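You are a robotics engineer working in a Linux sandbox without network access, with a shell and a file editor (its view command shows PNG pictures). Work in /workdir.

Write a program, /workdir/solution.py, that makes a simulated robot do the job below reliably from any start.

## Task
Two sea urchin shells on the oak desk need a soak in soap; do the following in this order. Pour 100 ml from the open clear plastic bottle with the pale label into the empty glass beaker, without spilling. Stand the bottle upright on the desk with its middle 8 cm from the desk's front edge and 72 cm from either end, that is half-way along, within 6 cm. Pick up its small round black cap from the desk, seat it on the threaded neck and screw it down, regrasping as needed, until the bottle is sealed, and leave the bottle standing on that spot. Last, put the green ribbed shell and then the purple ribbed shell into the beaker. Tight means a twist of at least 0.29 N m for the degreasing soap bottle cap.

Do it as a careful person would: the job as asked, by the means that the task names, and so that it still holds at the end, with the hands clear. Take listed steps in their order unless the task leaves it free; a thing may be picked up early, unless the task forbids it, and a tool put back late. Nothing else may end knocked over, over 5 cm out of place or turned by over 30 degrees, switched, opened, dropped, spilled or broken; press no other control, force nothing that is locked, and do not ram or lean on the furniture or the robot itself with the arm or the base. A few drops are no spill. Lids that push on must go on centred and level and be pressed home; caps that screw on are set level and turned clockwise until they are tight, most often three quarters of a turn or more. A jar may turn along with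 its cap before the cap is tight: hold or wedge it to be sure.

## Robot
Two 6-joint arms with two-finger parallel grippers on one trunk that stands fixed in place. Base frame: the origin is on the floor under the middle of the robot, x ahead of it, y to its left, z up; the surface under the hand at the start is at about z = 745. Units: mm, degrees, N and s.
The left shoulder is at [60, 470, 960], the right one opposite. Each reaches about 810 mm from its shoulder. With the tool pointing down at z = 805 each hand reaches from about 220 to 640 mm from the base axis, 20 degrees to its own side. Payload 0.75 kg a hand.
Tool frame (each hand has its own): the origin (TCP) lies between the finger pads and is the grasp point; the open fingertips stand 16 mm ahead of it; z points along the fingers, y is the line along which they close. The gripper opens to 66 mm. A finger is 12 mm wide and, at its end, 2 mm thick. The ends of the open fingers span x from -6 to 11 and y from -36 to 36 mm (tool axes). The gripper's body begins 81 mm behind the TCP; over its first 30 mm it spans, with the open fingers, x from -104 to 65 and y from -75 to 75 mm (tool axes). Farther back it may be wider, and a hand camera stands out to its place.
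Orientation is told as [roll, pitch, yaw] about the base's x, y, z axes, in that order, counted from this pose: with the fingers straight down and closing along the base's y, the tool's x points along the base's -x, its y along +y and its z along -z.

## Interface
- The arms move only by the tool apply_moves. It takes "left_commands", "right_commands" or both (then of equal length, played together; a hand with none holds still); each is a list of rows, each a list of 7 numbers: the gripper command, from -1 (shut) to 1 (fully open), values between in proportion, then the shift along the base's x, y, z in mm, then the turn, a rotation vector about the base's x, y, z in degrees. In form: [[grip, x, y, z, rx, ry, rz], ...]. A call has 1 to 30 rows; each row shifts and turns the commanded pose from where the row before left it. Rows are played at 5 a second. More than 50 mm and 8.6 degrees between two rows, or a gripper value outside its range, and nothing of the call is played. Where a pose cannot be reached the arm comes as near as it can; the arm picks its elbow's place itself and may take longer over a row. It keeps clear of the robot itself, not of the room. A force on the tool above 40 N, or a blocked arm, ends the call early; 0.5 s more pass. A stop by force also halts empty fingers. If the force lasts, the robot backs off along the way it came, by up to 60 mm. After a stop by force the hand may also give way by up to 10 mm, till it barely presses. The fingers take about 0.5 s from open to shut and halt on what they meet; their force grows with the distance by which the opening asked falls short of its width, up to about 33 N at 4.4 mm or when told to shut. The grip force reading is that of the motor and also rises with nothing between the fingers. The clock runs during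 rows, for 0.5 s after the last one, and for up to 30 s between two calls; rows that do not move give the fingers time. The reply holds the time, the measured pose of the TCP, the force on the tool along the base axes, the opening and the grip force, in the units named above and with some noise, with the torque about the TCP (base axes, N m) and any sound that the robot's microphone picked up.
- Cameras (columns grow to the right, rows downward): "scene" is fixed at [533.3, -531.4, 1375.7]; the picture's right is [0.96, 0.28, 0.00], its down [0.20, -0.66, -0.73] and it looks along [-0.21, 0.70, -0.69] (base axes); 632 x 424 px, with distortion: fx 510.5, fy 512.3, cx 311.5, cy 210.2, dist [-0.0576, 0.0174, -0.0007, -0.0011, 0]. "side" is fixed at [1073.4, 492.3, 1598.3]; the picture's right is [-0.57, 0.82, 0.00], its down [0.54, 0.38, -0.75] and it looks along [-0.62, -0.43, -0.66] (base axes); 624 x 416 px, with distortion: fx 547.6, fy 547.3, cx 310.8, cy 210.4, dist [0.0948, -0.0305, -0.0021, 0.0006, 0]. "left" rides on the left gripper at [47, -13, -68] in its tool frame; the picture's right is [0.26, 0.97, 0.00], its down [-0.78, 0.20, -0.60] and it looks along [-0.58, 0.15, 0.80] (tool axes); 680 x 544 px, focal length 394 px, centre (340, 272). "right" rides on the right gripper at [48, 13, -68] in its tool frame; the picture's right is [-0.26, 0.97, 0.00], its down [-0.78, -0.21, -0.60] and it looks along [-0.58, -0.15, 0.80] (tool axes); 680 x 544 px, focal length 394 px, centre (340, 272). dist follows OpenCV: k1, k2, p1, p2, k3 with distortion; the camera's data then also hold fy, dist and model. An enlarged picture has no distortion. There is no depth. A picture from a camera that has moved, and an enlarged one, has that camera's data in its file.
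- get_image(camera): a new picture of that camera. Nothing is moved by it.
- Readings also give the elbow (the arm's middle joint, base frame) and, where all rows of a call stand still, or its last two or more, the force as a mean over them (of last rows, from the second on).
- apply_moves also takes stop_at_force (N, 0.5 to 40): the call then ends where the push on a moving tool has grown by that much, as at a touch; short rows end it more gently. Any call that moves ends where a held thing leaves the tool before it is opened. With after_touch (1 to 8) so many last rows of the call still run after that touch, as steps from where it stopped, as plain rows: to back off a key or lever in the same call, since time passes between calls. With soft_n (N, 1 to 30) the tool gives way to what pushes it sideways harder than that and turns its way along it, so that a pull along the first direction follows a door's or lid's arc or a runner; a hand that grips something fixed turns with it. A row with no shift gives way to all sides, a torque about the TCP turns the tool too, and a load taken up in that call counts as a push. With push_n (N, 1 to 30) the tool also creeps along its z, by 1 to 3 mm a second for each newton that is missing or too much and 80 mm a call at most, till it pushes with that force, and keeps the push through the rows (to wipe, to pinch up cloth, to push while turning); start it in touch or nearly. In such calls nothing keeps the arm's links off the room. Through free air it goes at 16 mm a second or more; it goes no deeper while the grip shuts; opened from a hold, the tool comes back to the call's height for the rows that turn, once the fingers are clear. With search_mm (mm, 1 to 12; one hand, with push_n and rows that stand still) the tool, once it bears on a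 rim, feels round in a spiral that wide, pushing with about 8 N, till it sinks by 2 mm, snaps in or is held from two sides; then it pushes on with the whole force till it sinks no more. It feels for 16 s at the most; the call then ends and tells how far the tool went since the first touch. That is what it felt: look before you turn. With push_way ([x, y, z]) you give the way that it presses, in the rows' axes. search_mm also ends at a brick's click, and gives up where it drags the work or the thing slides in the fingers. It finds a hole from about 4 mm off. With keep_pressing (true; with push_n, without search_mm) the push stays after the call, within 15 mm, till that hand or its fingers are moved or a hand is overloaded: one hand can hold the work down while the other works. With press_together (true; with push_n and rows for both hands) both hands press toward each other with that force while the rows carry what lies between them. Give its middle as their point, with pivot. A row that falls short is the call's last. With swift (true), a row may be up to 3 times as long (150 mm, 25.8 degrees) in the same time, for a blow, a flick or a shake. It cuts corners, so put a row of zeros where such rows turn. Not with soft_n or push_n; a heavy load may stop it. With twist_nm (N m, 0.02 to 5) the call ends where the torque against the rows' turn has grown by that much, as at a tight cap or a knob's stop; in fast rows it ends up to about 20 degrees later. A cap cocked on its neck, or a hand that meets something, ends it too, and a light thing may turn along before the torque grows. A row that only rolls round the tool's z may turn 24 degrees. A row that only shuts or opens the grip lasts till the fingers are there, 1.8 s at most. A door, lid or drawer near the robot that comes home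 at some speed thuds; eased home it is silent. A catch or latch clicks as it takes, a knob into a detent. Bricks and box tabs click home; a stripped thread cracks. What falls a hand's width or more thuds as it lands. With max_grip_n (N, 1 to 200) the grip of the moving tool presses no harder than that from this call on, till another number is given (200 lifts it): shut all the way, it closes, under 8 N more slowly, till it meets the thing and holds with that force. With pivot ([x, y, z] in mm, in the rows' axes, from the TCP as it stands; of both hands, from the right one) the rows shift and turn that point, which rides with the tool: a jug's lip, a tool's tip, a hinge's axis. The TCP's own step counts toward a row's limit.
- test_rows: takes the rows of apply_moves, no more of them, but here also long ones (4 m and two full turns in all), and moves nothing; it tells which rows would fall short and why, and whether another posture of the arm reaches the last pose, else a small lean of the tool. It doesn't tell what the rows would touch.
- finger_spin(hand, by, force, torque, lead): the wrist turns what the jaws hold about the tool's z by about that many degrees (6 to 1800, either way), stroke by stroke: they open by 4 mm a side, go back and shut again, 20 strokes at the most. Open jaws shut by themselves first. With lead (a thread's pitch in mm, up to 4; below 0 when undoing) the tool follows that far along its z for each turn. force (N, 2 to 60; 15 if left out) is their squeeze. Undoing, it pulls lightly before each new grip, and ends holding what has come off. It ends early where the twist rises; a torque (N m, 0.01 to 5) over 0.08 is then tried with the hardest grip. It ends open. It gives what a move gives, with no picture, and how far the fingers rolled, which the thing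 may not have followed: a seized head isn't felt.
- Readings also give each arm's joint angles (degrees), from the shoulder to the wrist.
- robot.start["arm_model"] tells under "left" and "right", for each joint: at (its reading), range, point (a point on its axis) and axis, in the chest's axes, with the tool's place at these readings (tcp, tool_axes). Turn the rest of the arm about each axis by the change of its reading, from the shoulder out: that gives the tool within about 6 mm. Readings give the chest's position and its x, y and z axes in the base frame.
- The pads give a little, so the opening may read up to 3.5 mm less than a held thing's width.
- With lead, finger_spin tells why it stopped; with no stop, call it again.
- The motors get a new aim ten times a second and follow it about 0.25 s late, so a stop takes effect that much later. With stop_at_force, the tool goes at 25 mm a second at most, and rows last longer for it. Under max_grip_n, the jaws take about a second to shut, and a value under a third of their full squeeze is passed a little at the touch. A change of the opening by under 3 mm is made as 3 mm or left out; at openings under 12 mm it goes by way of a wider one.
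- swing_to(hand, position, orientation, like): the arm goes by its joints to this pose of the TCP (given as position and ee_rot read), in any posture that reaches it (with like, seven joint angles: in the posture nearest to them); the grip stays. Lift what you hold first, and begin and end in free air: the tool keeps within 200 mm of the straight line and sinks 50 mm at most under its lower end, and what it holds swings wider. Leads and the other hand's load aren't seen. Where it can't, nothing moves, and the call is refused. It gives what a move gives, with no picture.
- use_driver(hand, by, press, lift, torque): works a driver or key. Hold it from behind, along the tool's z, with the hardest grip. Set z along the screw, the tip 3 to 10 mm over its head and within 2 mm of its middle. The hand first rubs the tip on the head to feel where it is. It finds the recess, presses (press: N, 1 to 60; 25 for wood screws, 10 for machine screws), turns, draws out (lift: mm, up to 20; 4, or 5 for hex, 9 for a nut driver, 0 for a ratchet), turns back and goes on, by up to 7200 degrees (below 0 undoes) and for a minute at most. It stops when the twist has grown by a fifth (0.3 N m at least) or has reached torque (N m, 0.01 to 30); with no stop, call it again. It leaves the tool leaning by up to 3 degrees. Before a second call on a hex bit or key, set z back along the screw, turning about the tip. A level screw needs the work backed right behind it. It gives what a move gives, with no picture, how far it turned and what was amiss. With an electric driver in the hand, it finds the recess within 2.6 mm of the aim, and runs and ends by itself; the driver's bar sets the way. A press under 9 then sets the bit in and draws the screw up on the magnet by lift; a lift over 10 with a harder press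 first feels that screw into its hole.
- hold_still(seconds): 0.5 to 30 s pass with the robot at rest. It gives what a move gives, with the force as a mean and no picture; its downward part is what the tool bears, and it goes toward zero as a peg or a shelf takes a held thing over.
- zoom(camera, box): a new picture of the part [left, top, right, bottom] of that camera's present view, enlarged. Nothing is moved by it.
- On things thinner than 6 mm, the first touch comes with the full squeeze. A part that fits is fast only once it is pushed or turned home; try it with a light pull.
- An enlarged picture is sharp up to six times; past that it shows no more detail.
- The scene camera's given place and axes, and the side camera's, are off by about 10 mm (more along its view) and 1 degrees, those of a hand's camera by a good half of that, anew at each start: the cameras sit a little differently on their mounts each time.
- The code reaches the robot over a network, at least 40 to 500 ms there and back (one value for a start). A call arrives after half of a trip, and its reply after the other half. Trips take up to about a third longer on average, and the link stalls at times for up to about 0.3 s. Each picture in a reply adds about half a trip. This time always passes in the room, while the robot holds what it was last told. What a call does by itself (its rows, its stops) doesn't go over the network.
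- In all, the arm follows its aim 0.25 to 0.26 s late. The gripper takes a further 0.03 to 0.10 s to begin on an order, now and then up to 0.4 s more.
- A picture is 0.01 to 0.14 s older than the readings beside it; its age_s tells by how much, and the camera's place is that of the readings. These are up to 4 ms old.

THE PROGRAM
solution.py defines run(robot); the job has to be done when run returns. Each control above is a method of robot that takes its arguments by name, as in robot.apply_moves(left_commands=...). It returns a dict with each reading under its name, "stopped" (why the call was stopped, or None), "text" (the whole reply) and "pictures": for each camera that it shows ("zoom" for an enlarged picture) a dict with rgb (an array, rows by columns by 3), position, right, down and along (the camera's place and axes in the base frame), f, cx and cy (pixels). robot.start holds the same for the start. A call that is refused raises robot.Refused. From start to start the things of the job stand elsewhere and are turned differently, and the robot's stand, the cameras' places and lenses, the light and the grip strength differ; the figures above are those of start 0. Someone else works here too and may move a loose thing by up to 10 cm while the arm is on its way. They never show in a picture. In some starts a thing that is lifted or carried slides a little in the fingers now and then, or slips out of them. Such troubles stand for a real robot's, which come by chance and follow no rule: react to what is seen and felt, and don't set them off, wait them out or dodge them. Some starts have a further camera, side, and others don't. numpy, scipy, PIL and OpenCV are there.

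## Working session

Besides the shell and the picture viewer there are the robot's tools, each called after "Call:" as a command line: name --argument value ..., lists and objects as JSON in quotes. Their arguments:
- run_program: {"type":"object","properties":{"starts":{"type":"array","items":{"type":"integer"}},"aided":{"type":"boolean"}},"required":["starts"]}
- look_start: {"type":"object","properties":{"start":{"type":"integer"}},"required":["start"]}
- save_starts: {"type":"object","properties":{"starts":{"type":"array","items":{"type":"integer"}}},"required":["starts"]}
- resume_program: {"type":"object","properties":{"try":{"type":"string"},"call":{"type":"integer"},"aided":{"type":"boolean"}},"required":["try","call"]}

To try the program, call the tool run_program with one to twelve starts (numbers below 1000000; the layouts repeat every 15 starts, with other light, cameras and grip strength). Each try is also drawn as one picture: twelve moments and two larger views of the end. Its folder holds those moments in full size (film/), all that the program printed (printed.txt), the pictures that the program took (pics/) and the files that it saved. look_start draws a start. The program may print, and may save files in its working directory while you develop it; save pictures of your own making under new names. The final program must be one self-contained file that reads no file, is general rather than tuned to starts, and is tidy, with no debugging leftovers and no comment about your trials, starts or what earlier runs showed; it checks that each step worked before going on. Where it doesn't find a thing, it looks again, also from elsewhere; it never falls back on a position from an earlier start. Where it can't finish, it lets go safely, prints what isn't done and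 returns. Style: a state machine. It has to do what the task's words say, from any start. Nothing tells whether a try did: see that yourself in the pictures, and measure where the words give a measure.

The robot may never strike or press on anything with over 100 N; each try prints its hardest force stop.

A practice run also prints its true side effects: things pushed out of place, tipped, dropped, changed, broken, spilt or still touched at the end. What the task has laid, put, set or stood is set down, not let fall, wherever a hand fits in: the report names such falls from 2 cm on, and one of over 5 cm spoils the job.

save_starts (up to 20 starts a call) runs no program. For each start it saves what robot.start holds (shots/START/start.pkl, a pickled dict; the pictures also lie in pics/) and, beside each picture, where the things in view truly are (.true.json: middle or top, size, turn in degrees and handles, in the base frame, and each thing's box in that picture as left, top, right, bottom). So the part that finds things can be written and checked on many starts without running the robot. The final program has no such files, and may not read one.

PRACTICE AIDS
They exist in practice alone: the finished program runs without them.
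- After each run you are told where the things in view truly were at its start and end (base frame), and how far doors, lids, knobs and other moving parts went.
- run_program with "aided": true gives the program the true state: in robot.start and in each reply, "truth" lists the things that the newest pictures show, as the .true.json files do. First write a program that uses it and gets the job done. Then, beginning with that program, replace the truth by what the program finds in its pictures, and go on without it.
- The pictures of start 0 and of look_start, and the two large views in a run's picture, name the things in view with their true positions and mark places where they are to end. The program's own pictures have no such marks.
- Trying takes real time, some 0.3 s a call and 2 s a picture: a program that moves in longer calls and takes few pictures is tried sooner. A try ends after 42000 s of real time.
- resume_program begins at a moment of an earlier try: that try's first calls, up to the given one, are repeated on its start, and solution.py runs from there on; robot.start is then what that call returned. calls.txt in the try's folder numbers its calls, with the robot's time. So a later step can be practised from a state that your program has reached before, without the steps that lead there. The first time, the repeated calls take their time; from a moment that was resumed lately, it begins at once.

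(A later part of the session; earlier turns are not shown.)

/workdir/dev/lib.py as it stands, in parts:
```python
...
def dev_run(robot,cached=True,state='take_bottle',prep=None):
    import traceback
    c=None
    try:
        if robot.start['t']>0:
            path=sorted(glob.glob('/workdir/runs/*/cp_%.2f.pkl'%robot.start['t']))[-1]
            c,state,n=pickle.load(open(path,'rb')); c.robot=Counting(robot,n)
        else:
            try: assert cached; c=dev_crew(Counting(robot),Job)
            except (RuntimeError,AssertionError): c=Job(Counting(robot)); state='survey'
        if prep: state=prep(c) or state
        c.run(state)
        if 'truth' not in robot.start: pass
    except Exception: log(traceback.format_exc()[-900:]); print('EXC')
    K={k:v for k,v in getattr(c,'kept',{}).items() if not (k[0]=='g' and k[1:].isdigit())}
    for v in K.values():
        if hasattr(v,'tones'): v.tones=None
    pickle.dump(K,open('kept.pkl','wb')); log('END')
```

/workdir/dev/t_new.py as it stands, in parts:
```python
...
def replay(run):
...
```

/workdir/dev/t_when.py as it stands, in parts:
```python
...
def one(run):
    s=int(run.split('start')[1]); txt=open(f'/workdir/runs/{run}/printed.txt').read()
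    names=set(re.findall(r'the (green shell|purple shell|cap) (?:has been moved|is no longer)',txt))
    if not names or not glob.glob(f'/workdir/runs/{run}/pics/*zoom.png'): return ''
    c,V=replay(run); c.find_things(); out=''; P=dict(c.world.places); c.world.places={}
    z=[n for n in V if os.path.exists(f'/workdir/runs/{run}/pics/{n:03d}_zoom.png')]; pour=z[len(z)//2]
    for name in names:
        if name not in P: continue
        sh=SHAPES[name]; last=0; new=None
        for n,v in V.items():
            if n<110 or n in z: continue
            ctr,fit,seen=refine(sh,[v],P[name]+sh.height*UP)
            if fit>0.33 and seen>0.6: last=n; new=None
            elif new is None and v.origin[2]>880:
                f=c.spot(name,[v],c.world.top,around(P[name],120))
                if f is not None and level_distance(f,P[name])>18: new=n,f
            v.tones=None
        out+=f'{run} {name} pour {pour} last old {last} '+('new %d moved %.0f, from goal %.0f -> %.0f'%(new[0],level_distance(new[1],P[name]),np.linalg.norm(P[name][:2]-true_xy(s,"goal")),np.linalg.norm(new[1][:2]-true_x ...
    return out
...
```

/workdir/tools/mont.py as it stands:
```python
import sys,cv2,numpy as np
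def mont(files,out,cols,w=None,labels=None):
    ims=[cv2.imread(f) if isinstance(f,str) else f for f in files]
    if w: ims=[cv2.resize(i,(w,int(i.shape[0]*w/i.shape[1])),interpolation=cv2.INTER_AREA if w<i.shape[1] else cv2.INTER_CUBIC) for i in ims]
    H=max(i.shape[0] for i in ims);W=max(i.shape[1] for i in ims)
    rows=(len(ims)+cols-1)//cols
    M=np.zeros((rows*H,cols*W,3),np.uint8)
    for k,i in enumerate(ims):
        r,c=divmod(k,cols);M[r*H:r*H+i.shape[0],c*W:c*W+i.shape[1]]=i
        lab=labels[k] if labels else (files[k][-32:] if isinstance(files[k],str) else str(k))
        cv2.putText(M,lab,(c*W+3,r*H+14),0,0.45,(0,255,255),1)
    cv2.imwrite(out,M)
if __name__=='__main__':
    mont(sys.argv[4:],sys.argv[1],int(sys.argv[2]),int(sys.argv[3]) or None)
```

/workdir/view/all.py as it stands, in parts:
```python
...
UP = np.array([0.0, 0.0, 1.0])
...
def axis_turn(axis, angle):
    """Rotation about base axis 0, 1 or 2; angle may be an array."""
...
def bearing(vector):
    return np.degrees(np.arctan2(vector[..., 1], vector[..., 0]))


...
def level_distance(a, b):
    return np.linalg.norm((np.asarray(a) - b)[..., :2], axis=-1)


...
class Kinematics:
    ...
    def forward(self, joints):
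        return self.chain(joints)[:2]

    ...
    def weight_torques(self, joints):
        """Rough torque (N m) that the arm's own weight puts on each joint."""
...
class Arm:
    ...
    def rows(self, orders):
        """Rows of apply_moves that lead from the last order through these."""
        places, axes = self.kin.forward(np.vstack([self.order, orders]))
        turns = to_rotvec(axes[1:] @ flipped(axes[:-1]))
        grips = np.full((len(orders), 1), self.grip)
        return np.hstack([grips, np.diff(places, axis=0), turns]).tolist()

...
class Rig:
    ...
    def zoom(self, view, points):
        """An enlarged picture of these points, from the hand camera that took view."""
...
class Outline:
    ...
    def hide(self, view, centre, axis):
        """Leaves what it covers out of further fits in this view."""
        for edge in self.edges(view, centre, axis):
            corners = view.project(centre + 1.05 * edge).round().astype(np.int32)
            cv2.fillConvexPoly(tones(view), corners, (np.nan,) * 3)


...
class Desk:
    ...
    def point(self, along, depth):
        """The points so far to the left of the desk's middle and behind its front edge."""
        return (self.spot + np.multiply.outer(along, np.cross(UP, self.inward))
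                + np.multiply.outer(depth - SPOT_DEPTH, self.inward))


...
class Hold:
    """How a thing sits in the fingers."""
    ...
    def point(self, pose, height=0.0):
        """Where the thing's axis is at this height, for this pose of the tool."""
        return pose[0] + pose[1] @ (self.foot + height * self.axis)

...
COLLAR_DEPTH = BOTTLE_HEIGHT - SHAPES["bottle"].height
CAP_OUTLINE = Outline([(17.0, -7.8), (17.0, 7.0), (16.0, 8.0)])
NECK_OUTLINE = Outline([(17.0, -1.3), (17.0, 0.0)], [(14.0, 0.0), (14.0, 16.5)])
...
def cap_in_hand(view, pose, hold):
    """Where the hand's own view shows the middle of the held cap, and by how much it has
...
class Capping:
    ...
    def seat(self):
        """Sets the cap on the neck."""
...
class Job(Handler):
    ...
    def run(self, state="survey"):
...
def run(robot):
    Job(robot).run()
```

View /tmp/c161.png

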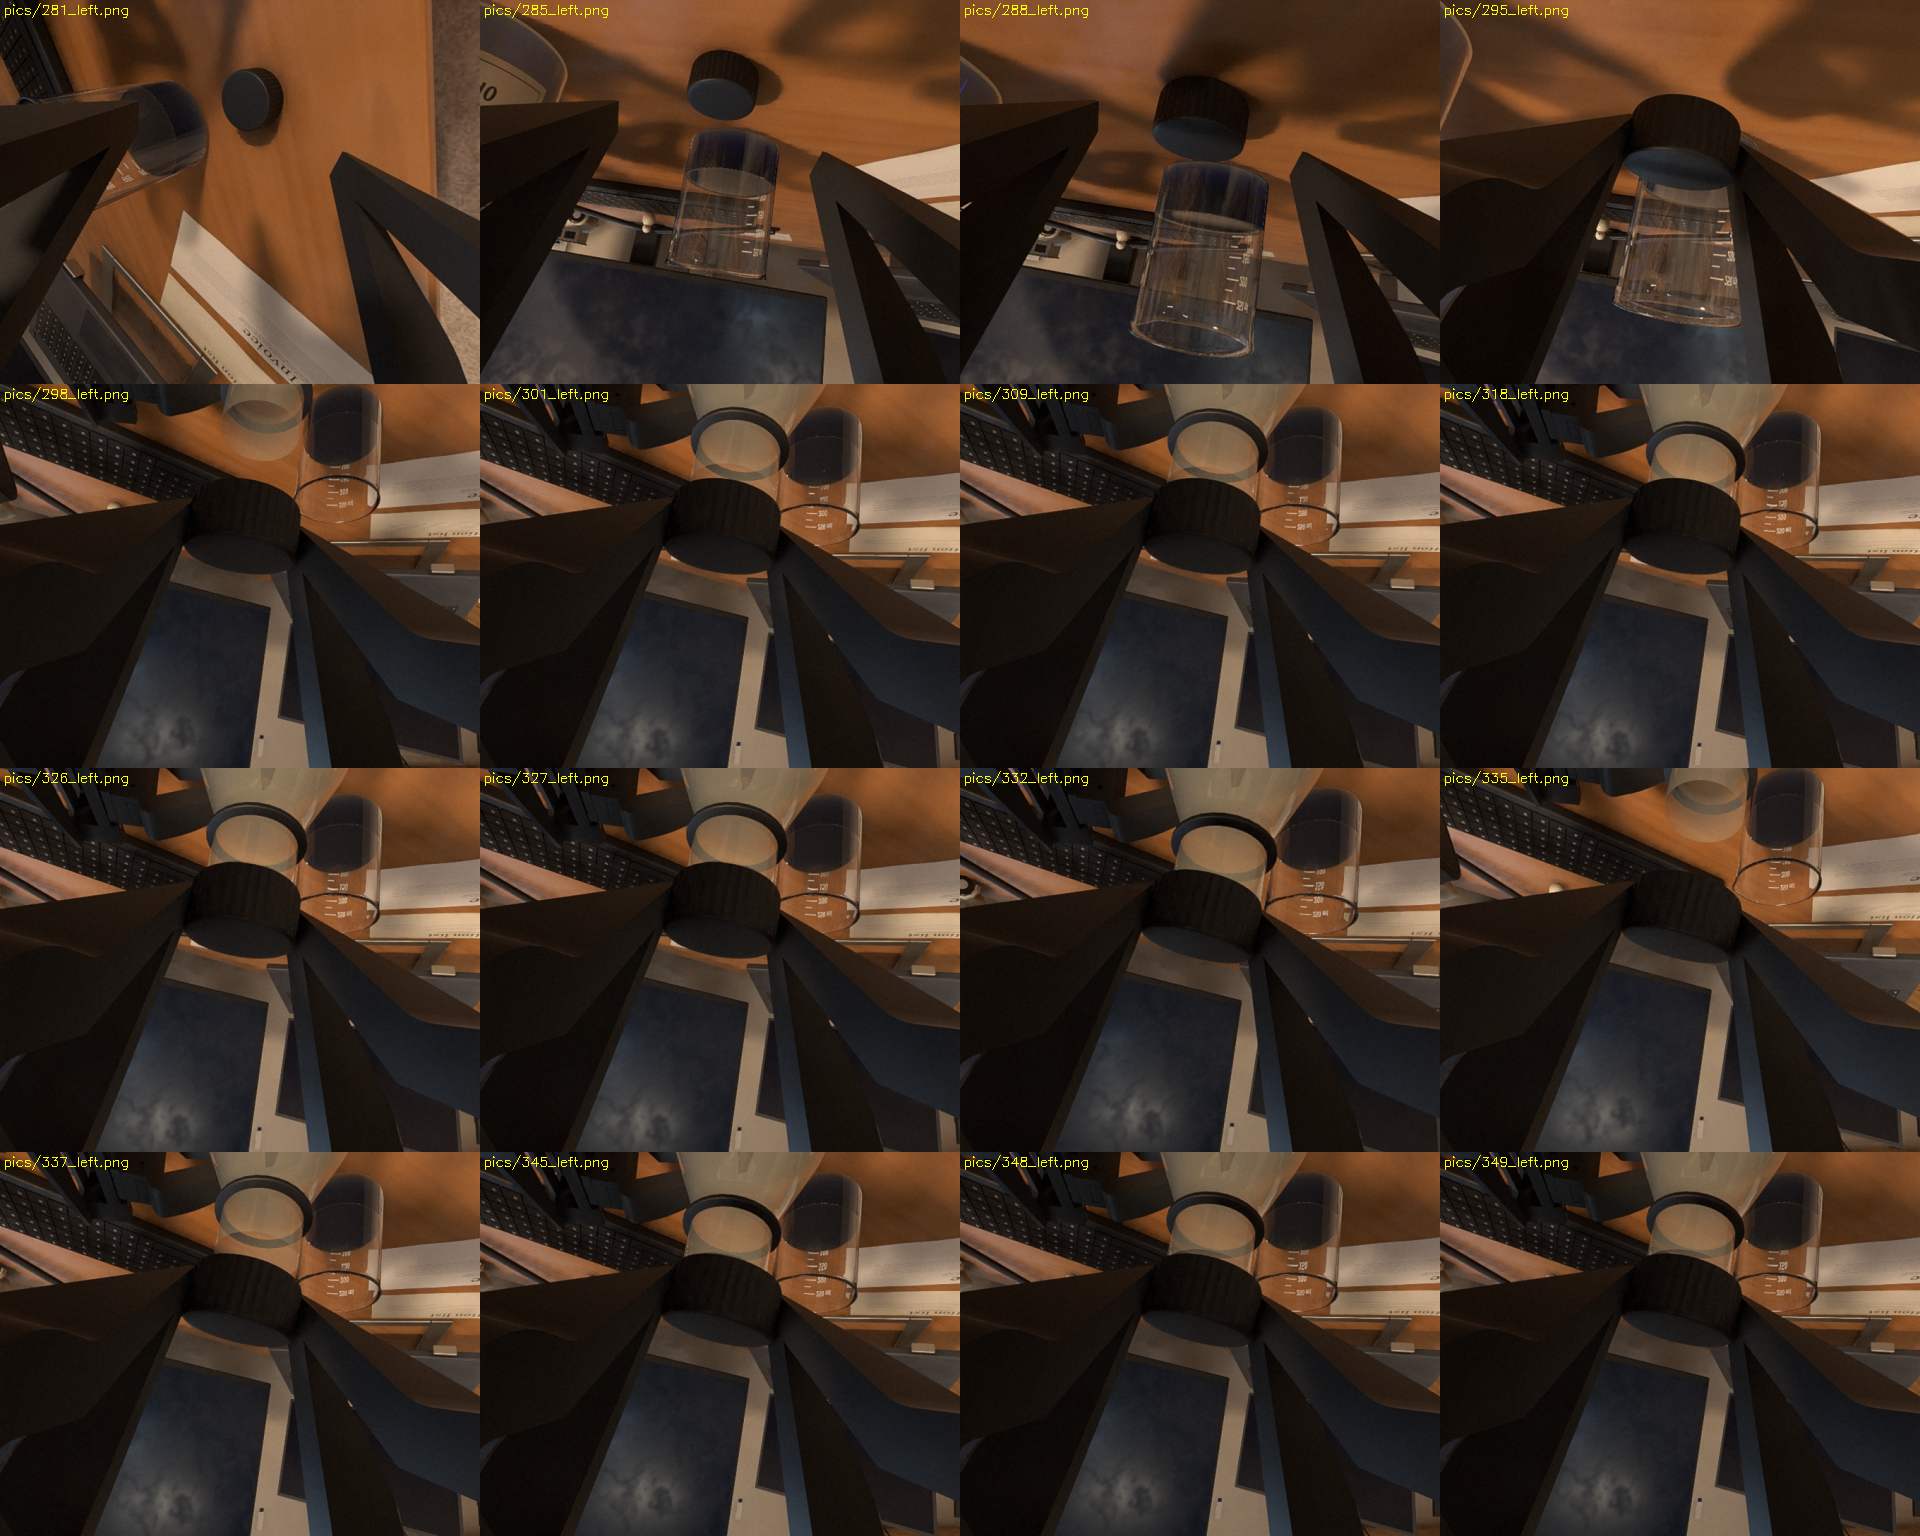

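```bash
cd /workdir && cat dev/t_new.py | head -50; cat src/p40_rig.py | sed -n 1,130p; grep -n "def lead" -A22 src/p20_arm.py; grep -n "def learn" -A16 src/p20_arm.py; grep -n "def orders_along" -A16 src/p20_arm.py; cd runs/043_start161; python ../../tools/mont.py /tmp/c161.png 3 600 pics/354_left.png pics/382_left.png pics/402_right.png
```

```text
"""replay of runs without checkpoints"""
from lib import *
import lib,json,types
def replay(run):
    path=f'/workdir/runs/{run}'; s=int(run.split('start')[1])
    st=pickle.load(open(f'/workdir/shots/{s%15}/start.pkl','rb'))
    c=Job(types.SimpleNamespace(start=st)); V={}; c.calibration=Calibration(c.arms)
    for arm in c.arms:
        j=st['pictures'][arm.name]; p0,A0=arm.kin.forward(arm.motor)
        R=A0.T@np.column_stack([j['right'],j['down'],j['along']]); arm.Ro=R,A0.T@(j['position']-p0)
    last=None
    for f in sorted(glob.glob(path+'/pics/*.json')):
        n,kind=os.path.basename(f)[:-5].split('_'); n=int(n)
        if n==0 or kind not in('left','right','zoom'): continue
        j=json.load(open(f)); j['rgb']=cv2.imread(f[:-4]+'png')[...,::-1]
        arm=c.arms[kind=='right'] if kind!='zoom' else min(c.arms,key=lambda a:np.linalg.norm(getattr(a,'eye',0)-np.array(j['position'])))
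        arm.eye=np.array(j['position']); R,o=arm.Ro
        A=Rotation.from_matrix(np.column_stack([j['right'],j['down'],j['along']])@R.T).as_matrix(); p=j['position']-A@o
        qs=[arm.kin.inverse(p,A,b) for b in(1.,-1.)]
        arm.motor,arm.width=(qs[0] if n<59 else min(qs,key=lambda q:abs(q[3]))),66.; V[n]=View(j,arm)
    cp=path+'/recal.pkl'
    for v in list(V.values())[:20]: c.calibration.add(v)
    if not os.path.exists(cp):
        k=c.calibration.solve(); pickle.dump((k,[(a.zero,a.mount) for a in c.arms]),open(cp,'wb'))
    c.agree,zs=pickle.load(open(cp,'rb'))
    for a,z in zip(c.arms,zs): a.zero,a.mount=z
    for v in V.values(): v.place()
    return c,V
if __name__=='__main__':
    c,V=replay('032_start73'); print(c.agree,[(a.zero,a.mount) for a in c.arms]); c.find_things()
    top=c.world.top; c.world.places.pop('bottle')
    for n in (216,221,237,241): f=c.spot('bottle',[V[n]],top,around(np.array([323.,159]),60))
    f=c.spot('bottle',[V[221]],top,around(np.array([323.,159]),60)); c.world.places['bottle']=f
    for a in (([V[227]],V[227].axes.T[:2]),([V[221],V[227]],np.eye(3))):
        try: c.confirm('bottle',*a)
        except Missing: print('missing')
    print(refine(SHAPES['bottle'],[V[227]],f+142*UP,free=V[227].axes.T[:2],spans=(10,3,1)))
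    print(refine(SHAPES['bottle'],[V[221],V[227]],f+142*UP,free=np.eye(3),spans=(10,3,1)))
    c,V=replay('032_start74'); print(c.agree); c.find_things(); top=c.world.top; c.world.places={}
    for n,m in((113,108),(116,108),(123,108),(262,258),(267,258),(273,258),(344,335),(349,335),(355,335),(424,415)):
        a=c.arms[0]; h=POURING_HOLDS[m==335]; foot=h.point(a.kin.forward(V[m].motor+a.zero)); print(n,foot.round(),end=' ')
        c.spot('bottle',[V[n]],foot[2],around(foot,15))

# ---------------------------------------------------------------------------
# Moving and looking
# ---------------------------------------------------------------------------

LEAST_BEND = 9.0            # of the wrist, for rows to steer it
BENT_ELBOW = 65.0           # with a straighter arm, friction reads as a large force


class Rig:
    """The robot's controls in terms of true joint angles and true camera poses."""

    def __init__(self, robot):
        self.robot = robot
        self.arms = [Arm(name, robot.start) for name in ("left", "right")]
        self.reply = robot.start

    def other(self, arm):
        return self.arms[1 - self.arms.index(arm)]

    def call(self, control, **arguments):
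        try:
            self.reply = getattr(self.robot, control)(**arguments)
        except self.robot.Refused as refusal:
            raise Setback(f"{control} was refused: {refusal}") from None
        for arm in self.arms:
            arm.read(self.reply)
        return self.reply

    def send(self, arm, orders, rest=0, **options):
        """Plays orders, then rest rows at the last one. The friction of an outstretched arm
        can read as a force that stops it; then it goes on from there, a few times at most."""
        orders, stops = np.vstack([orders, np.tile(orders[-1], (rest, 1))]), 0
        while len(orders):
            part, orders = np.split(arm.playable(orders), [30])
            self.call("apply_moves", **{arm.name + "_commands": arm.rows(part)}, **options)
            arm.order = part[-1]
            short = arm.astray or "out of reach" in self.reply["text"]
            why = self.reply["stopped"] or (short and "it did not follow its orders")
            if why:
                log("STOP", why[:60], arm.order, arm.motor, [l for l in self.reply["text"].splitlines() if "reach" in l])
                self.anchor(arm)
                stops += 1
                if "left the tool" in why and arm.hold:
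                    raise Missing(arm.hold.name, "has slipped out of the fingers")
                if "force" not in why or arm.joints[2] > BENT_ELBOW or stops > 5:
                    raise Setback(f"the {arm.name} arm was stopped: {why}")
                orders = np.vstack([part[joint_distance(part, arm.order).argmin():], orders])

    def feel_down(self, arm):
        """Presses down lightly and feels round until what the hand holds sinks."""
        self.call("apply_moves", **{arm.name + "_commands": arm.rows([arm.order] * 4)},
                  push_n=10.0, search_mm=6.0, push_way=[0, 0, -1])
        log(self.reply["stopped"], self.reply["text"].splitlines()[-1])
        self.anchor(arm)

    def anchor(self, arm):
        """Gives the arm a known order where it is, after the robot has changed its order."""
        arm.resync()
        with contextlib.suppress(Setback):
            self.swing(arm, arm.order)

    def swing(self, arm, order):
        """Takes the arm by its joints to this order, which must be near."""
        place, axes = arm.kin.forward(order)
        orientation = Rotation.from_matrix(axes @ TOOL_DOWN.T).as_euler("xyz", degrees=True)
        self.call("swing_to", hand=arm.name, position=place.tolist(),
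                  orientation=orientation.tolist(), like=arm.kin.to_reading(order))
        arm.order = order
        if self.reply["stopped"]:
            arm.resync()
            raise Setback(f"the {arm.name} arm was stopped: {self.reply['stopped']}")

    def follow(self, arm, path, speed=30.0, rest=1):
        """Moves through the joint angles of path, at up to speed mm a row. Rows cannot
        steer a wrist that is nearly straight, so there the arm goes by short swings."""
        path = np.vstack([arm.joints, path])
        fine = np.vstack([np.linspace(a, b, 8, endpoint=False) for a, b in zip(path, path[1:])]
                         + [path[-1:]])
        places, axes = arm.kin.forward(fine)
        travel = np.linalg.norm(np.diff(places, axis=0), axis=1)
        turn = np.maximum(np.abs(np.diff(fine, axis=0)).max(axis=1), to_turned(axes))
        along = np.r_[0.0, np.cumsum(np.maximum(travel, 4.5 * turn) + 1e-6)]
        count = int(np.ceil(along[-1] / speed + 1.0))
        pace = np.minimum(np.minimum(np.arange(count) + 1, count - np.arange(count)), 2)
        stations = np.cumsum(pace) / pace.sum() * along[-1]
        orders = arm.orders_along(resampled(fine, along, stations))
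        straight = np.abs(np.r_[arm.order[4], orders[:, 4]]) < LEAST_BEND - 2.0
        straight = straight[:-1] | straight[1:]
        for part in np.split(np.arange(count), np.flatnonzero(np.diff(straight)) + 1):
            if straight[part[0]]:
                for piece in np.array_split(part, len(part) // 4 + 1):
                    self.swing(arm, orders[piece[-1]])
            else:
                self.send(arm, orders[part], rest if part[-1] == count - 1 else 0)

    def settle(self, arm, joints, within=0.8):
        """Corrects the arm, in free air, until its tool is within so many mm of the aim."""
        place, axes = arm.kin.forward(joints)
        for _ in range(6):
            arm.learn()
            now_place, now_axes = arm.pose
            if (np.linalg.norm(now_place - place) < within
                    and np.linalg.norm(to_rotvec(now_axes @ axes.T)) < 0.6 * within):
                return
            self.send(arm, arm.orders_along([joints]), rest=3)

    def pause(self, seconds):
        self.call("hold_still", seconds=seconds)

    def set_grip(self, arm, opening, force=200.0):
        """Opens the fingers to so many mm; 0 shuts them on what they meet."""
        arm.grip = float(np.clip(opening / 33.0 - 1.0, -1.0, 1.0))
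        self.send(arm, arm.order[None], rest=6 if opening == 0 else 3, max_grip_n=force)

    def look(self, arm):
        return View(self.robot.get_image(camera=arm.name)["pictures"][arm.name], arm)

    def zoom(self, view, points):
        """An enlarged picture of these points, from the hand camera that took view."""
        pixels = view.project(points)
        size = view.rgb.shape[1::-1]
        half = np.maximum(np.ptp(pixels, axis=0) / 2.0 + 4.0, np.array(size) / 12.0)
        middle = (pixels.min(axis=0) + pixels.max(axis=0)) / 2.0
        box = np.clip([middle - half, middle + half], 0, size)
        if np.any(box[1] - box[0] < 30.0):
            return view
        reply = self.robot.zoom(camera=view.arm.name, box=box.astype(int).ravel().tolist())
        return View(reply["pictures"]["zoom"], view.arm)

89:    def lead(self, motor, way):
90-        weight = self.kin.weight_torques(motor)
91-        stick = self.STICK + self.STICK_PER_LOAD * np.abs(weight)
92-        return way * stick - self.SAG * weight + np.where(way > 0, *self.extra_lead[::-1])
93-
94-    def orders_along(self, path):
95-        """The orders that make the joints follow a path of true angles."""
96-        orders, last = [], self.motor
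97-        for motor in np.asarray(path) - self.zero:
98-            moves = np.abs(motor - last) > 0.03
99-            self.way = np.where(moves, np.sign(motor - last), self.way)
100-            last = np.where(moves, motor, last)
101-            orders.append(motor + self.lead(motor, self.way))
102-        return np.array(orders)
103-
104-    def learn(self):
105-        """Called at rest in free air: keeps what the last lead lacked."""
106-        missed = self.order - self.motor - self.lead(self.motor, self.way)
107-        self.extra_lead[(self.way > 0).astype(int), np.arange(6)] += 0.8 * missed
108-        self.extra_lead = self.extra_lead.clip(-self.MOST_EXTRA_LEAD, self.MOST_EXTRA_LEAD)
109-
110-    @property
111-    def astray(self):
104:    def learn(self):
105-        """Called at rest in free air: keeps what the last lead lacked."""
106-        missed = self.order - self.motor - self.lead(self.motor, self.way)
107-        self.extra_lead[(self.way > 0).astype(int), np.arange(6)] += 0.8 * missed
108-        self.extra_lead = self.extra_lead.clip(-self.MOST_EXTRA_LEAD, self.MOST_EXTRA_LEAD)
109-
110-    @property
111-    def astray(self):
112-        """Whether the tool is far from where its order should have taken it."""
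113-        sagged = self.order + self.SAG * self.kin.weight_torques(self.motor)
114-        places, axes = self.kin.forward(np.array([sagged, self.motor]))
115-        return np.linalg.norm(places[1] - places[0]) > 60.0 or to_turned(axes)[0] > 12.0
116-
117-    def playable(self, orders):
118-        """These orders, with more put between them where a step is too long for a row."""
119-        chain = np.vstack([self.order, orders])
120-        places, axes = self.kin.forward(chain)
94:    def orders_along(self, path):
95-        """The orders that make the joints follow a path of true angles."""
96-        orders, last = [], self.motor
97-        for motor in np.asarray(path) - self.zero:
98-            moves = np.abs(motor - last) > 0.03
99-            self.way = np.where(moves, np.sign(motor - last), self.way)
100-            last = np.where(moves, motor, last)
101-            orders.append(motor + self.lead(motor, self.way))
102-        return np.array(orders)
103-
104-    def learn(self):
105-        """Called at rest in free air: keeps what the last lead lacked."""
106-        missed = self.order - self.motor - self.lead(self.motor, self.way)
107-        self.extra_lead[(self.way > 0).astype(int), np.arange(6)] += 0.8 * missed
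108-        self.extra_lead = self.extra_lead.clip(-self.MOST_EXTRA_LEAD, self.MOST_EXTRA_LEAD)
109-
110-    @property
```

View /tmp/c161.png

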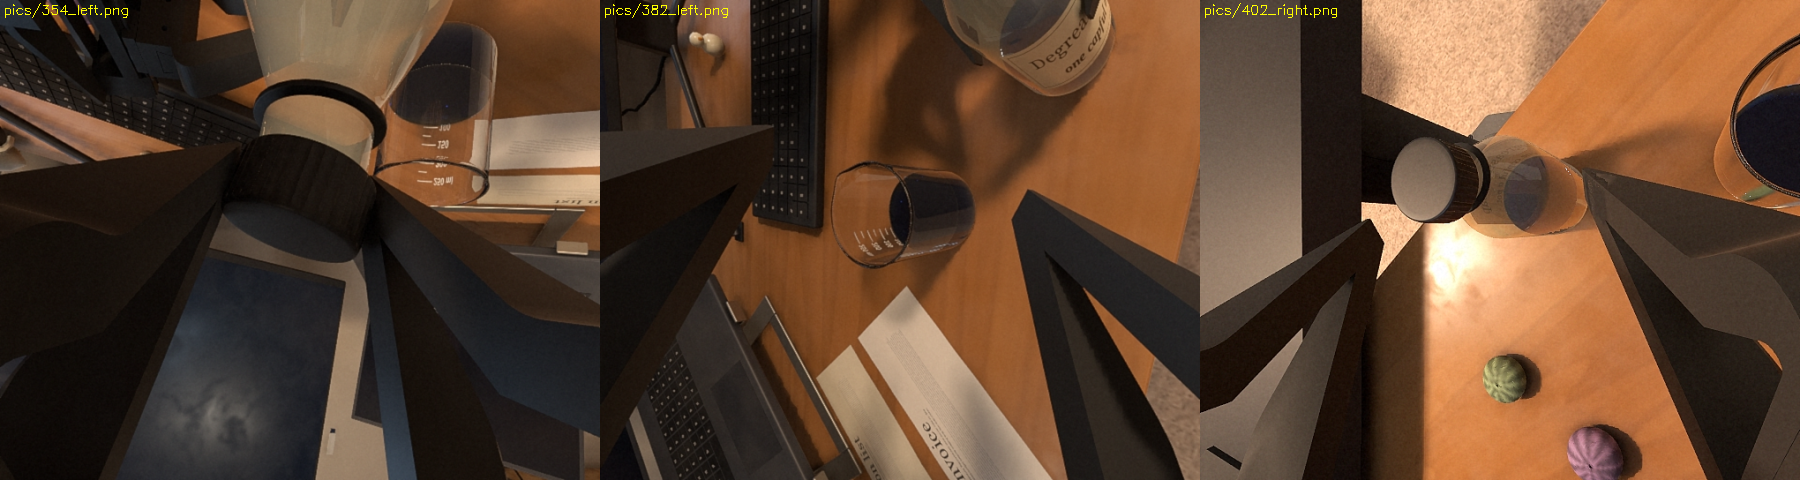

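```bash
cd /workdir && sed -n 55,90p src/p20_arm.py; sed -n 117,176p src/p20_arm.py; grep -n "class Outline" -A75 src/p50_sight.py; cd dev; cat > t_161.py <<'E'
import t_new
from lib import *
np.set_printoptions(precision=2,suppress=True,linewidth=150)
c,V=t_new.replay('043_start161'); a=c.arms[0]
for n in (298,301,309,318,326,327,332,335,337,345,348,349,354):
    q=V[n].motor+a.zero; print(n,q,a.kin.forward(q)[0], a.kin.weight_torques(V[n].motor) if n==298 else '')
E
python t_161.py 2>&1 | tail -13
```

```text
        self.width = reply[self.name + "_width"]
        self.force = np.array(reply.get(self.name + "_mean force", reply[self.name + "_force"]))
        self.moment = np.array(reply[self.name + "_moment"])
        motor = self.kin.from_reading(reply[self.name + "_joint angles"])
        places = self.kin.forward(motor + np.vstack([np.zeros(6), 0.1 * np.eye(6)]))[0]
        slopes = (places[1:] - places[0]).T / 0.1
        self.motor = motor + np.linalg.pinv(slopes) @ (self.read_place - places[0])

    def resync(self):
        """Takes up the order anew after the robot has changed it by itself."""
        self.order = self.motor - self.SAG * self.kin.weight_torques(self.motor)

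    @property
    def joints(self):
        return self.motor + self.zero

    @property
    def pose(self):
        return self.kin.forward(self.joints)

    @property
    def load(self):
        """Balls over what the hand holds, tool axes."""
        return self.hold.load if self.hold else NO_LOAD

    @property
    def camera(self):
        """The camera's place in tool axes."""
        return self.read_camera + self.mount[:3]

    def solve(self, place, axes):
        """Joints for this pose in the arm's present posture."""
        return self.kin.inverse(place, axes, np.sign(self.joints[4]))

    def lead(self, motor, way):
        weight = self.kin.weight_torques(motor)
    def playable(self, orders):
        """These orders, with more put between them where a step is too long for a row."""
        chain = np.vstack([self.order, orders])
        places, axes = self.kin.forward(chain)
        sizes = np.maximum(np.linalg.norm(np.diff(places, axis=0), axis=1) / 46.0,
                           to_turned(axes) / 8.2)
        return np.vstack([np.linspace(a, b, int(size) + 2)[1:]
                          for a, b, size in zip(chain, chain[1:], sizes)])

    def rows(self, orders):
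        """Rows of apply_moves that lead from the last order through these."""
        places, axes = self.kin.forward(np.vstack([self.order, orders]))
        turns = to_rotvec(axes[1:] @ flipped(axes[:-1]))
        grips = np.full((len(orders), 1), self.grip)
        return np.hstack([grips, np.diff(places, axis=0), turns]).tolist()

    def true_camera(self, motor, origin, axes, errors=None):
        """Where the hand's camera truly is, given its place as read (also for stacks)."""
        zero, mount = (self.zero, self.mount) if errors is None else (errors[:6], errors[6:])
        read_place, read_axes = self.kin.forward(motor)
        place, tool = self.kin.forward(motor + zero)
        offset = np.einsum("...ji,...j->...i", read_axes, origin - read_place) + mount[:3]
        return (place + np.einsum("...ij,...j->...i", tool, offset),
                tool @ from_rotvec(mount[3:]) @ flipped(read_axes) @ axes)


class View:
    """One picture with its pinhole camera."""

    def __init__(self, picture, arm=None):
        self.rgb = np.ascontiguousarray(picture["rgb"])
        self.focal = np.array([picture["f"], picture.get("fy", picture["f"])], float)
        self.centre = np.array([picture["cx"], picture["cy"]]) - 0.5
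        if np.any(picture.get("dist", 0.0)):
            matrix = np.vstack([np.column_stack([np.diag(self.focal), self.centre]), UP])
            self.rgb = cv2.undistort(self.rgb, matrix, np.array(picture["dist"], float))
        axes = np.column_stack([picture["right"], picture["down"], picture["along"]])
        self.read_origin = np.array(picture["position"], float)
        self.read_axes = Rotation.from_matrix(axes).as_matrix()
        self.arm = arm
        if arm:
            self.motor, self.width = arm.motor, arm.width
        self.place()

    def place(self):
        """Sets the camera's pose from the arm's present calibration."""
        self.origin, self.axes, self.tones = self.read_origin, self.read_axes, None
        if self.arm:
            self.origin, self.axes = self.arm.true_camera(self.motor, self.origin, self.axes)

    def project(self, points):
        local = (np.asarray(points, float) - self.origin) @ self.axes
        depth = local[..., 2:]
        return np.where(depth > 1.0, local[..., :2] / np.maximum(depth, 1.0) * self.focal
                        + self.centre, -1e5)

    def local_rays(self, pixels):
        flat = (np.asarray(pixels, float) - self.centre) / self.focal
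        return unit(np.concatenate([flat, np.ones_like(flat[..., :1])], axis=-1))

119:class Outline:
120-    """A round thing of convex parts. From near by it is measured by its edges, whichever
121-    side of them is the darker."""
122-
123-    def __init__(self, *profiles):
124-        self.profiles, self.shade = profiles, np.asarray
125-
126-    @staticmethod
127-    def contrast(one_side, other_side):
128-        return np.tanh(np.linalg.norm(one_side - other_side, axis=-1) / 0.4)
129-
130-    def edges(self, view, centre, axis):
131-        """For each part, evenly spaced points on the outline that this view has of it."""
132-        for profile in self.profiles:
133-            surface = revolved(profile, axis)
134-            pixels = view.project(centre + surface).astype(np.float32)
135-            hull = cv2.convexHull(pixels, returnPoints=False).ravel()
136-            hull = np.r_[hull, hull[0]]
137-            along = np.r_[0.0, np.cumsum(np.linalg.norm(np.diff(pixels[hull], axis=0), axis=1))]
138-            yield resampled(surface[hull], along, np.arange(64) / 64.0 * along[-1])
139-
140-    def probes(self, view, centre, axis, span):
141-        edges = np.array(list(self.edges(view, centre, axis)))
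142-        across = unit(np.cross(np.gradient(edges, axis=1), centre + edges - view.origin))
143-        gap = max(0.18 * span, np.linalg.norm(centre - view.origin) / view.focal[0])
144-        return [np.vstack(edges + side * gap * across) for side in (-1.0, 1.0)]
145-
146-    def fit(self, view, centre, axis, reach):
147-        """Its place, looked for within reach of centre, and how well it fits there. Its
148-        size in the picture tells its distance."""
149-        sight = unit(centre - view.origin)
150-        across = circle(1.0, 4, sight)[:2]
151-        centre = refine(self, [view], centre, axis, across, (reach, 0.4 * reach))[0]
152-        free = np.vstack([across, 4.0 * sight])
153-        return refine(self, [view], centre, axis, free, (1.5, 0.7, 0.3))[:2]
154-
155-    def hide(self, view, centre, axis):
156-        """Leaves what it covers out of further fits in this view."""
157-        for edge in self.edges(view, centre, axis):
158-            corners = view.project(centre + 1.05 * edge).round().astype(np.int32)
159-            cv2.fillConvexPoly(tones(view), corners, (np.nan,) * 3)
160-
161-
162-def scan(shape, views, low, high, z, step=1.25):
163-    """The few places, in a level rectangle at height z, where the views show the shape
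164-    best, each with its score."""
165-    pad = int(shape.radii[-1] / step) + 2
166-    xs, ys = (np.arange(a - pad * step, b + pad * step, step) for a, b in zip(low, high))
167-    places = np.dstack([*np.meshgrid(xs, ys, indexing="ij"), np.full((len(xs), len(ys)), z)])
168-    shifts = [np.round(circle(r / step, 16)[:, :2]).astype(int) + pad for r in shape.radii]
169-    rows, cols = len(xs) - 2 * pad, len(ys) - 2 * pad
170-    spokes, seen = np.zeros((16, rows, cols), np.float32), np.ones((16, rows, cols), np.uint8)
171-    for view in views:
172-        laid = sampled(shape.shade(tones(view)), view.project(places))
173-        laid[level_distance(places, view.origin) > 1.7 * (view.origin[2] - z)] = np.nan
174-        for k, spoke in enumerate(zip(*shifts)):
175-            score = shape.contrast(*(laid[i:i + rows, j:j + cols] for i, j in spoke))
176-            known = ~np.isnan(score)
177-            np.add(spokes[k], score, out=spokes[k], where=known)
178-            seen[k] += known
179-    spokes /= seen
180-    spokes.sort(axis=0)
181-    score = spokes.mean(axis=0) + shape.all_round * spokes[:4].mean(axis=0)
182-    peaks = (score == ndimage.maximum_filter(score, 25)) & (score > 0.65 * score.max())
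183-    found = zip(places[pad:-pad, pad:-pad][peaks], score[peaks])
184-    return sorted(found, key=lambda peak: -peak[1])[:3]
185-
186-
187-def refine(shape, views, centre, axis=UP, free=LEVEL, spans=None):
188-    """Shifts the shape along the free directions until it fits the views best. Gives its
189-    place, how well it fits (up to 1), and how many whole outlines of it were in sight."""
190-    steps = np.column_stack(grid(*[np.linspace(-1.0, 1.0, 9)] * len(free))) @ free
191-    for span in spans or shape.spans:
192-        guesses = centre + span * steps
193-        scores = np.hstack([shape.contrast(*(
194-            shape.shade(sampled(tones(view), view.project(guesses[:, None] + probe)))
298 [-67.62  39.16  59.47  27.87  53.26 -48.59] [368.87 -83.34 952.07] [ 0.   12.5   5.82 -0.48  0.54  0.  ]
301 [-67.61  40.34  61.98  29.26  49.91 -51.3 ] [369.15 -84.05 928.36] 
309 [-67.57  40.46  62.3   29.85  49.46 -51.74] [370.34 -83.76 926.23] 
318 [-67.66  40.52  62.65  29.83  49.31 -51.77] [368.91 -83.41 923.28] 
326 [-67.54  40.66  62.41  29.62  49.24 -51.54] [369.96 -83.93 923.25] 
327 [-67.54  40.66  62.41  29.62  49.24 -51.54] [369.96 -83.93 923.25] 
332 [-67.05  40.11  65.24  30.46  44.23 -51.04] [372.49 -86.71 917.89] 
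335 [-67.58  38.56  60.66  28.25  52.07 -49.17] [368.82 -82.78 952.68] 
337 [-67.74  39.79  62.95  29.7   49.25 -51.35] [367.6  -83.43 929.2 ] 
345 [-68.06  38.81  66.78  33.34  46.05 -55.23] [366.76 -79.97 922.73] 
348 [-68.18  38.87  66.41  33.28  46.43 -55.3 ] [366.14 -80.76 924.12] 
349 [-68.18  38.86  66.4   33.28  46.44 -55.29] [366.14 -80.76 924.22] 
354 [-67.74  39.71  67.84  35.35  42.44 -56.61] [371.28 -84.44 912.91] 
```

```bash
cd /workdir/dev; cat > t_seat.py <<'E'
"""cap seating pictures of final-build runs -> seat.pkl"""
import t_new, lib
from lib import *
lib.log=lambda *a:None
def one(run):
    path=f'/workdir/runs/{run}'
    if os.path.exists(path+'/seat.pkl') or not glob.glob(path+'/pics/*zoom.png'): return
    c,V=t_new.replay(run); z=max(int(os.path.basename(f)[:3]) for f in glob.glob(path+'/pics/*zoom.png'))
    ns=[n for n in sorted(V) if n>z]; P={n:V[n].arm.kin.forward(V[n].motor+V[n].arm.zero) for n in ns}
    pairs=[n for n in ns if n-1 in P and np.linalg.norm(P[n][0]-P[n-1][0])<1 and 900<P[n][0][2]<950]
    if not pairs: print(run,'none'); return
    arm=V[pairs[0]].arm; ns=[n for n in ns if V[n].arm is arm]
    near=[n for n in ns if level_distance(P[n][0],P[pairs[0]][0])<15 and 880<P[n][0][2]<975 and pairs[0]-60<n<pairs[-1]+9]
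    out=[]
    for n in near:
        v=copy.copy(V[n]); v.arm=None; v.rgb=f'{path}/pics/{n:03d}_{arm.name}.png'; v.tones=None
        out.append((n,'pre' if n in pairs else 'down' if out and out[-1][1]=='pre' else 'line',v,P[n]))
    pickle.dump(out,open(path+'/seat.pkl','wb'))
    print(run,arm.name,' '.join(f'{k[0]}{n}' for n,k,_,_ in out),flush=True)
if __name__=='__main__':
    from multiprocessing import Pool
    runs=sorted(os.path.basename(p) for p in glob.glob('/workdir/runs/*') if os.path.basename(p)[:3] in('036','038','039','040','043'))
    with Pool(2,maxtasksperchild=1) as p: p.map(one,runs,1)
E
timeout 570 python t_seat.py 2>&1 | tail -70
```

```text
036_start100 left l298 l300 l305 p306 d309
036_start101 left l307 l309 l317 p318 d321
036_start102 left l309 l312 l317 p318 d321
036_start103 left l291 l293 l300 p301 d305
036_start105 left l296 l301 l304 p305 d309
036_start104 left l311 l314 l322 p323 d326
036_start106 left l307 l311 l319 l322 p323 d327 l331 l372 l375 l379 l387 l396 p397 d400
036_start109 left l278 l284 l286 p287 d290
036_start97 left l313 l316 l324 l332 l341 p342 d345
036_start111 left l450 l453 l462 p463 d466
036_start98 left l301 l304 l310 p311 d314
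036_start99 left l303 l306 l313 l322 p323 d326
038_start112 left l281 l287 l295 l303 l312 p313 d317
038_start113 left l318 l321 l327 l330 p331 d334
038_start114 left l295 l302 l308 p309 d312
038_start115 left l329 l332 l337 p338 d341
038_start116 left l372 l374 l382 p383 d386
038_start117 left l323 l331 l340 l348 l356 p357 d360
038_start118 left l304 l306 l315 l323 l330 p331 d335
038_start119 left l289 l291 l296 l300 p301 d304
038_start120 left l304 l306 l314 l323 p324 d327
038_start121 left l305 l308 l316 l324 l329 p330 d333
038_start123 left l356 l358 l360 p361 d365
038_start126 left l326 l330 l338 l344 p345 d348
039_start116 left l288 l297 l305 p306 d309
039_start122 left l311 l315 l324 l332 l340 p341 d345
039_start124 left l286 l290 l298 l306 l311 p312 d315
039_start125 left l312 l317 l325 l328 p329 d332
039_start127 left l299 l301 l309 p310 d313
039_start128 left l286 l288 l292 p293 d297
039_start129 left l309 l313 l322 l330 l338 p339 d343
039_start130 left l353 l357 l366 l374 l382 p383 d387
039_start131 left l307 l311 l314 p315 d318
039_start132 left l297 l301 p302 d307
039_start133 left l313 l317 l326 l329 p330 d333
039_start135 left l316 l318 l320 p321 d324
040_start134 left l337 l339 l342 l350 l359 p360 d363
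040_start136 left l333 l337 l345 l353 l362 p363 d366
040_start137 none
040_start138 left l325 l331 l335 p336 d340
040_start139 left l311 l316 l325 p326 d329
040_start140 left l335 l340 l348 l356 l365 p366 d370
040_start141 left l317 l320 l322 p323 d327
040_start142 left l329 l331 l333 p334 d337
040_start143 left l324 l329 l337 l341 p342 d347 l350 l393 l395 l403 l411 l418 p419 d422
040_start144 none
040_start148 left l307 l309 l311 p312 d315
040_start146 left l309 l312 l320 p321 d324
043_start145 left l302 l304 l313 l316 p317 d320
043_start147 left l414 l416 l424 l433 l440 p441 d444
043_start149 left l336 l340 l348 p349 d352
043_start150 left l328 l330 l332 l337 p338 d342
043_start151 left l366 l368 l377 l383 p384 d389
043_start152 left l335 l341 l346 l351 l360 p361 d366
043_start153 left l322 l325 l333 p334 d337
043_start154 left l299 l301 l309 l312 p313 d316
043_start156 left l340 l342 l350 l358 l365 p366 d369
043_start159 left l322 l326 l331 p332 d335
043_start163 left l311 l313 l319 p320 d323
043_start161 left l298 l301 l309 l318 l326 p327 d332 l335 l337 l345 l348 p349 d354
```

```bash
cd /workdir/dev; cat > t_seat2.py <<'E'
import lib
from lib import *
lib.log=lambda *a:None
np.set_printoptions(precision=1,suppress=True,linewidth=170)
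def load(run):
    out=pickle.load(open(f'/workdir/runs/{run}/seat.pkl','rb'))
    for n,k,v,p in out: v.rgb=np.ascontiguousarray(cv2.imread(v.rgb)[...,::-1])
    return out
def one(run):
    out=load(run); place,axes=out[0][3]; az=bearing(axes[:,1])-90
    hold=None; top=None; rows=[]; txt=''
    for n,k,v,(place,axes) in out:
        if hold is None or n>lastn+20:
            up=axis_turn(2,-az)@axes; hold=Hold('cap',up,np.array([2.,0,11])-8*(UP@up),1.); top=hold.point((place,axes))-32*UP; first=n
        lastn=n; F=axis_turn(2,az)
        if k=='line':
            m,sw=cap_in_hand(v,(place,axes),hold); hold.upright=hold.upright@axis_turn(1,-sw); hold.foot=(m-place)@axes-8*hold.axis
            CAP_OUTLINE.hide(v,m,axes@hold.axis)
            if (hold.point((place,axes))-top)[2]<20:
                col,fit=NECK_OUTLINE.fit(v,top-COLLAR_DEPTH*UP,UP,6.)
                if fit>.45: top=col+COLLAR_DEPTH*UP
                txt+=' %s'%((hold.point((place,axes))-top)@F)[:2]
        if k=='pre': pre=v,(place,axes)
        if k=='down':
            m,sw=cap_in_hand(v,(place,axes),hold); ax=axes@axis_turn(1,sw)@hold.axis; CAP_OUTLINE.hide(v,m,ax)
            col,fit=NECK_OUTLINE.fit(v,top-COLLAR_DEPTH*UP,UP,6.)
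            txt+='  => read %s seen %s sw%d f%.2f |'%((hold.point((place,axes))-top)@F,(m-8*ax-col-COLLAR_DEPTH*UP)@F,sw,fit)
            v.tones=None; rows.append((run,n,v,(place,axes),copy.deepcopy(hold),top.copy(),az,pre))
    return run[:3]+run[9:]+txt,rows
if __name__=='__main__':
    from multiprocessing import Pool
    runs=sorted(p.split('/')[-2] for p in glob.glob('/workdir/runs/*/seat.pkl'))
    with Pool(2) as p: res=p.map(one,runs,1)
    for t,_ in res: print(' '.join(t.split()))
    pickle.dump([r for _,x in res for r in x],open('/tmp/downs.pkl','wb'))
E
timeout 570 python t_seat2.py 2>&1 | tail -70
```

```text
multiprocessing.pool.RemoteTraceback: 
"""
Traceback (most recent call last):
  File "/workdir/dev/t_seat2.py", line 17, in one
    m,sw=cap_in_hand(v,(place,axes),hold); hold.upright=hold.upright@axis_turn(1,-sw); hold.foot=(m-place)@axes-8*hold.axis
         ~~~~~~~~~~~^^^^^^^^^^^^^^^^^^^^^
  File "/workdir/view/all.py", line 1995, in cap_in_hand
    middle, fit = CAP_OUTLINE.fit(view, expected, axis, reach)
                  ~~~~~~~~~~~~~~~^^^^^^^^^^^^^^^^^^^^^^^^^^^^^
  File "/workdir/view/all.py", line 780, in fit
    centre = refine(self, [view], centre, axis, across, (reach, 0.4 * reach))[0]
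             ~~~~~~^^^^^^^^^^^^^^^^^^^^^^^^^^^^^^^^^^^^^^^^^^^^^^^^^^^^^^^^^^
  File "/workdir/view/all.py", line 822, in refine
    scores = np.hstack([shape.contrast(*(
                        ~~~~~~~~~~~~~~^^^
  File "/workdir/view/all.py", line 823, in <genexpr>
    shape.shade(sampled(tones(view), view.project(guesses[:, None] + probe)))
                        ~~~~~^^^^^^
  File "/workdir/view/all.py", line 660, in tones
    view.tones[~unhidden(view)] = np.nan
                ~~~~~~~~^^^^^^
  File "/workdir/view/all.py", line 644, in unhidden
    place, axes = view.arm.kin.forward(view.motor + view.arm.zero)
                  ^^^^^^^^^^^^
AttributeError: 'NoneType' object has no attribute 'kin'
"""

The above exception was the direct cause of the following exception:

Traceback (most recent call last):
  File "/workdir/dev/t_seat2.py", line 33, in <module>
    with Pool(2) as p: res=p.map(one,runs,1)
                           ~~~~~^^^^^^^^^^^^
AttributeError: 'NoneType' object has no attribute 'kin'
```

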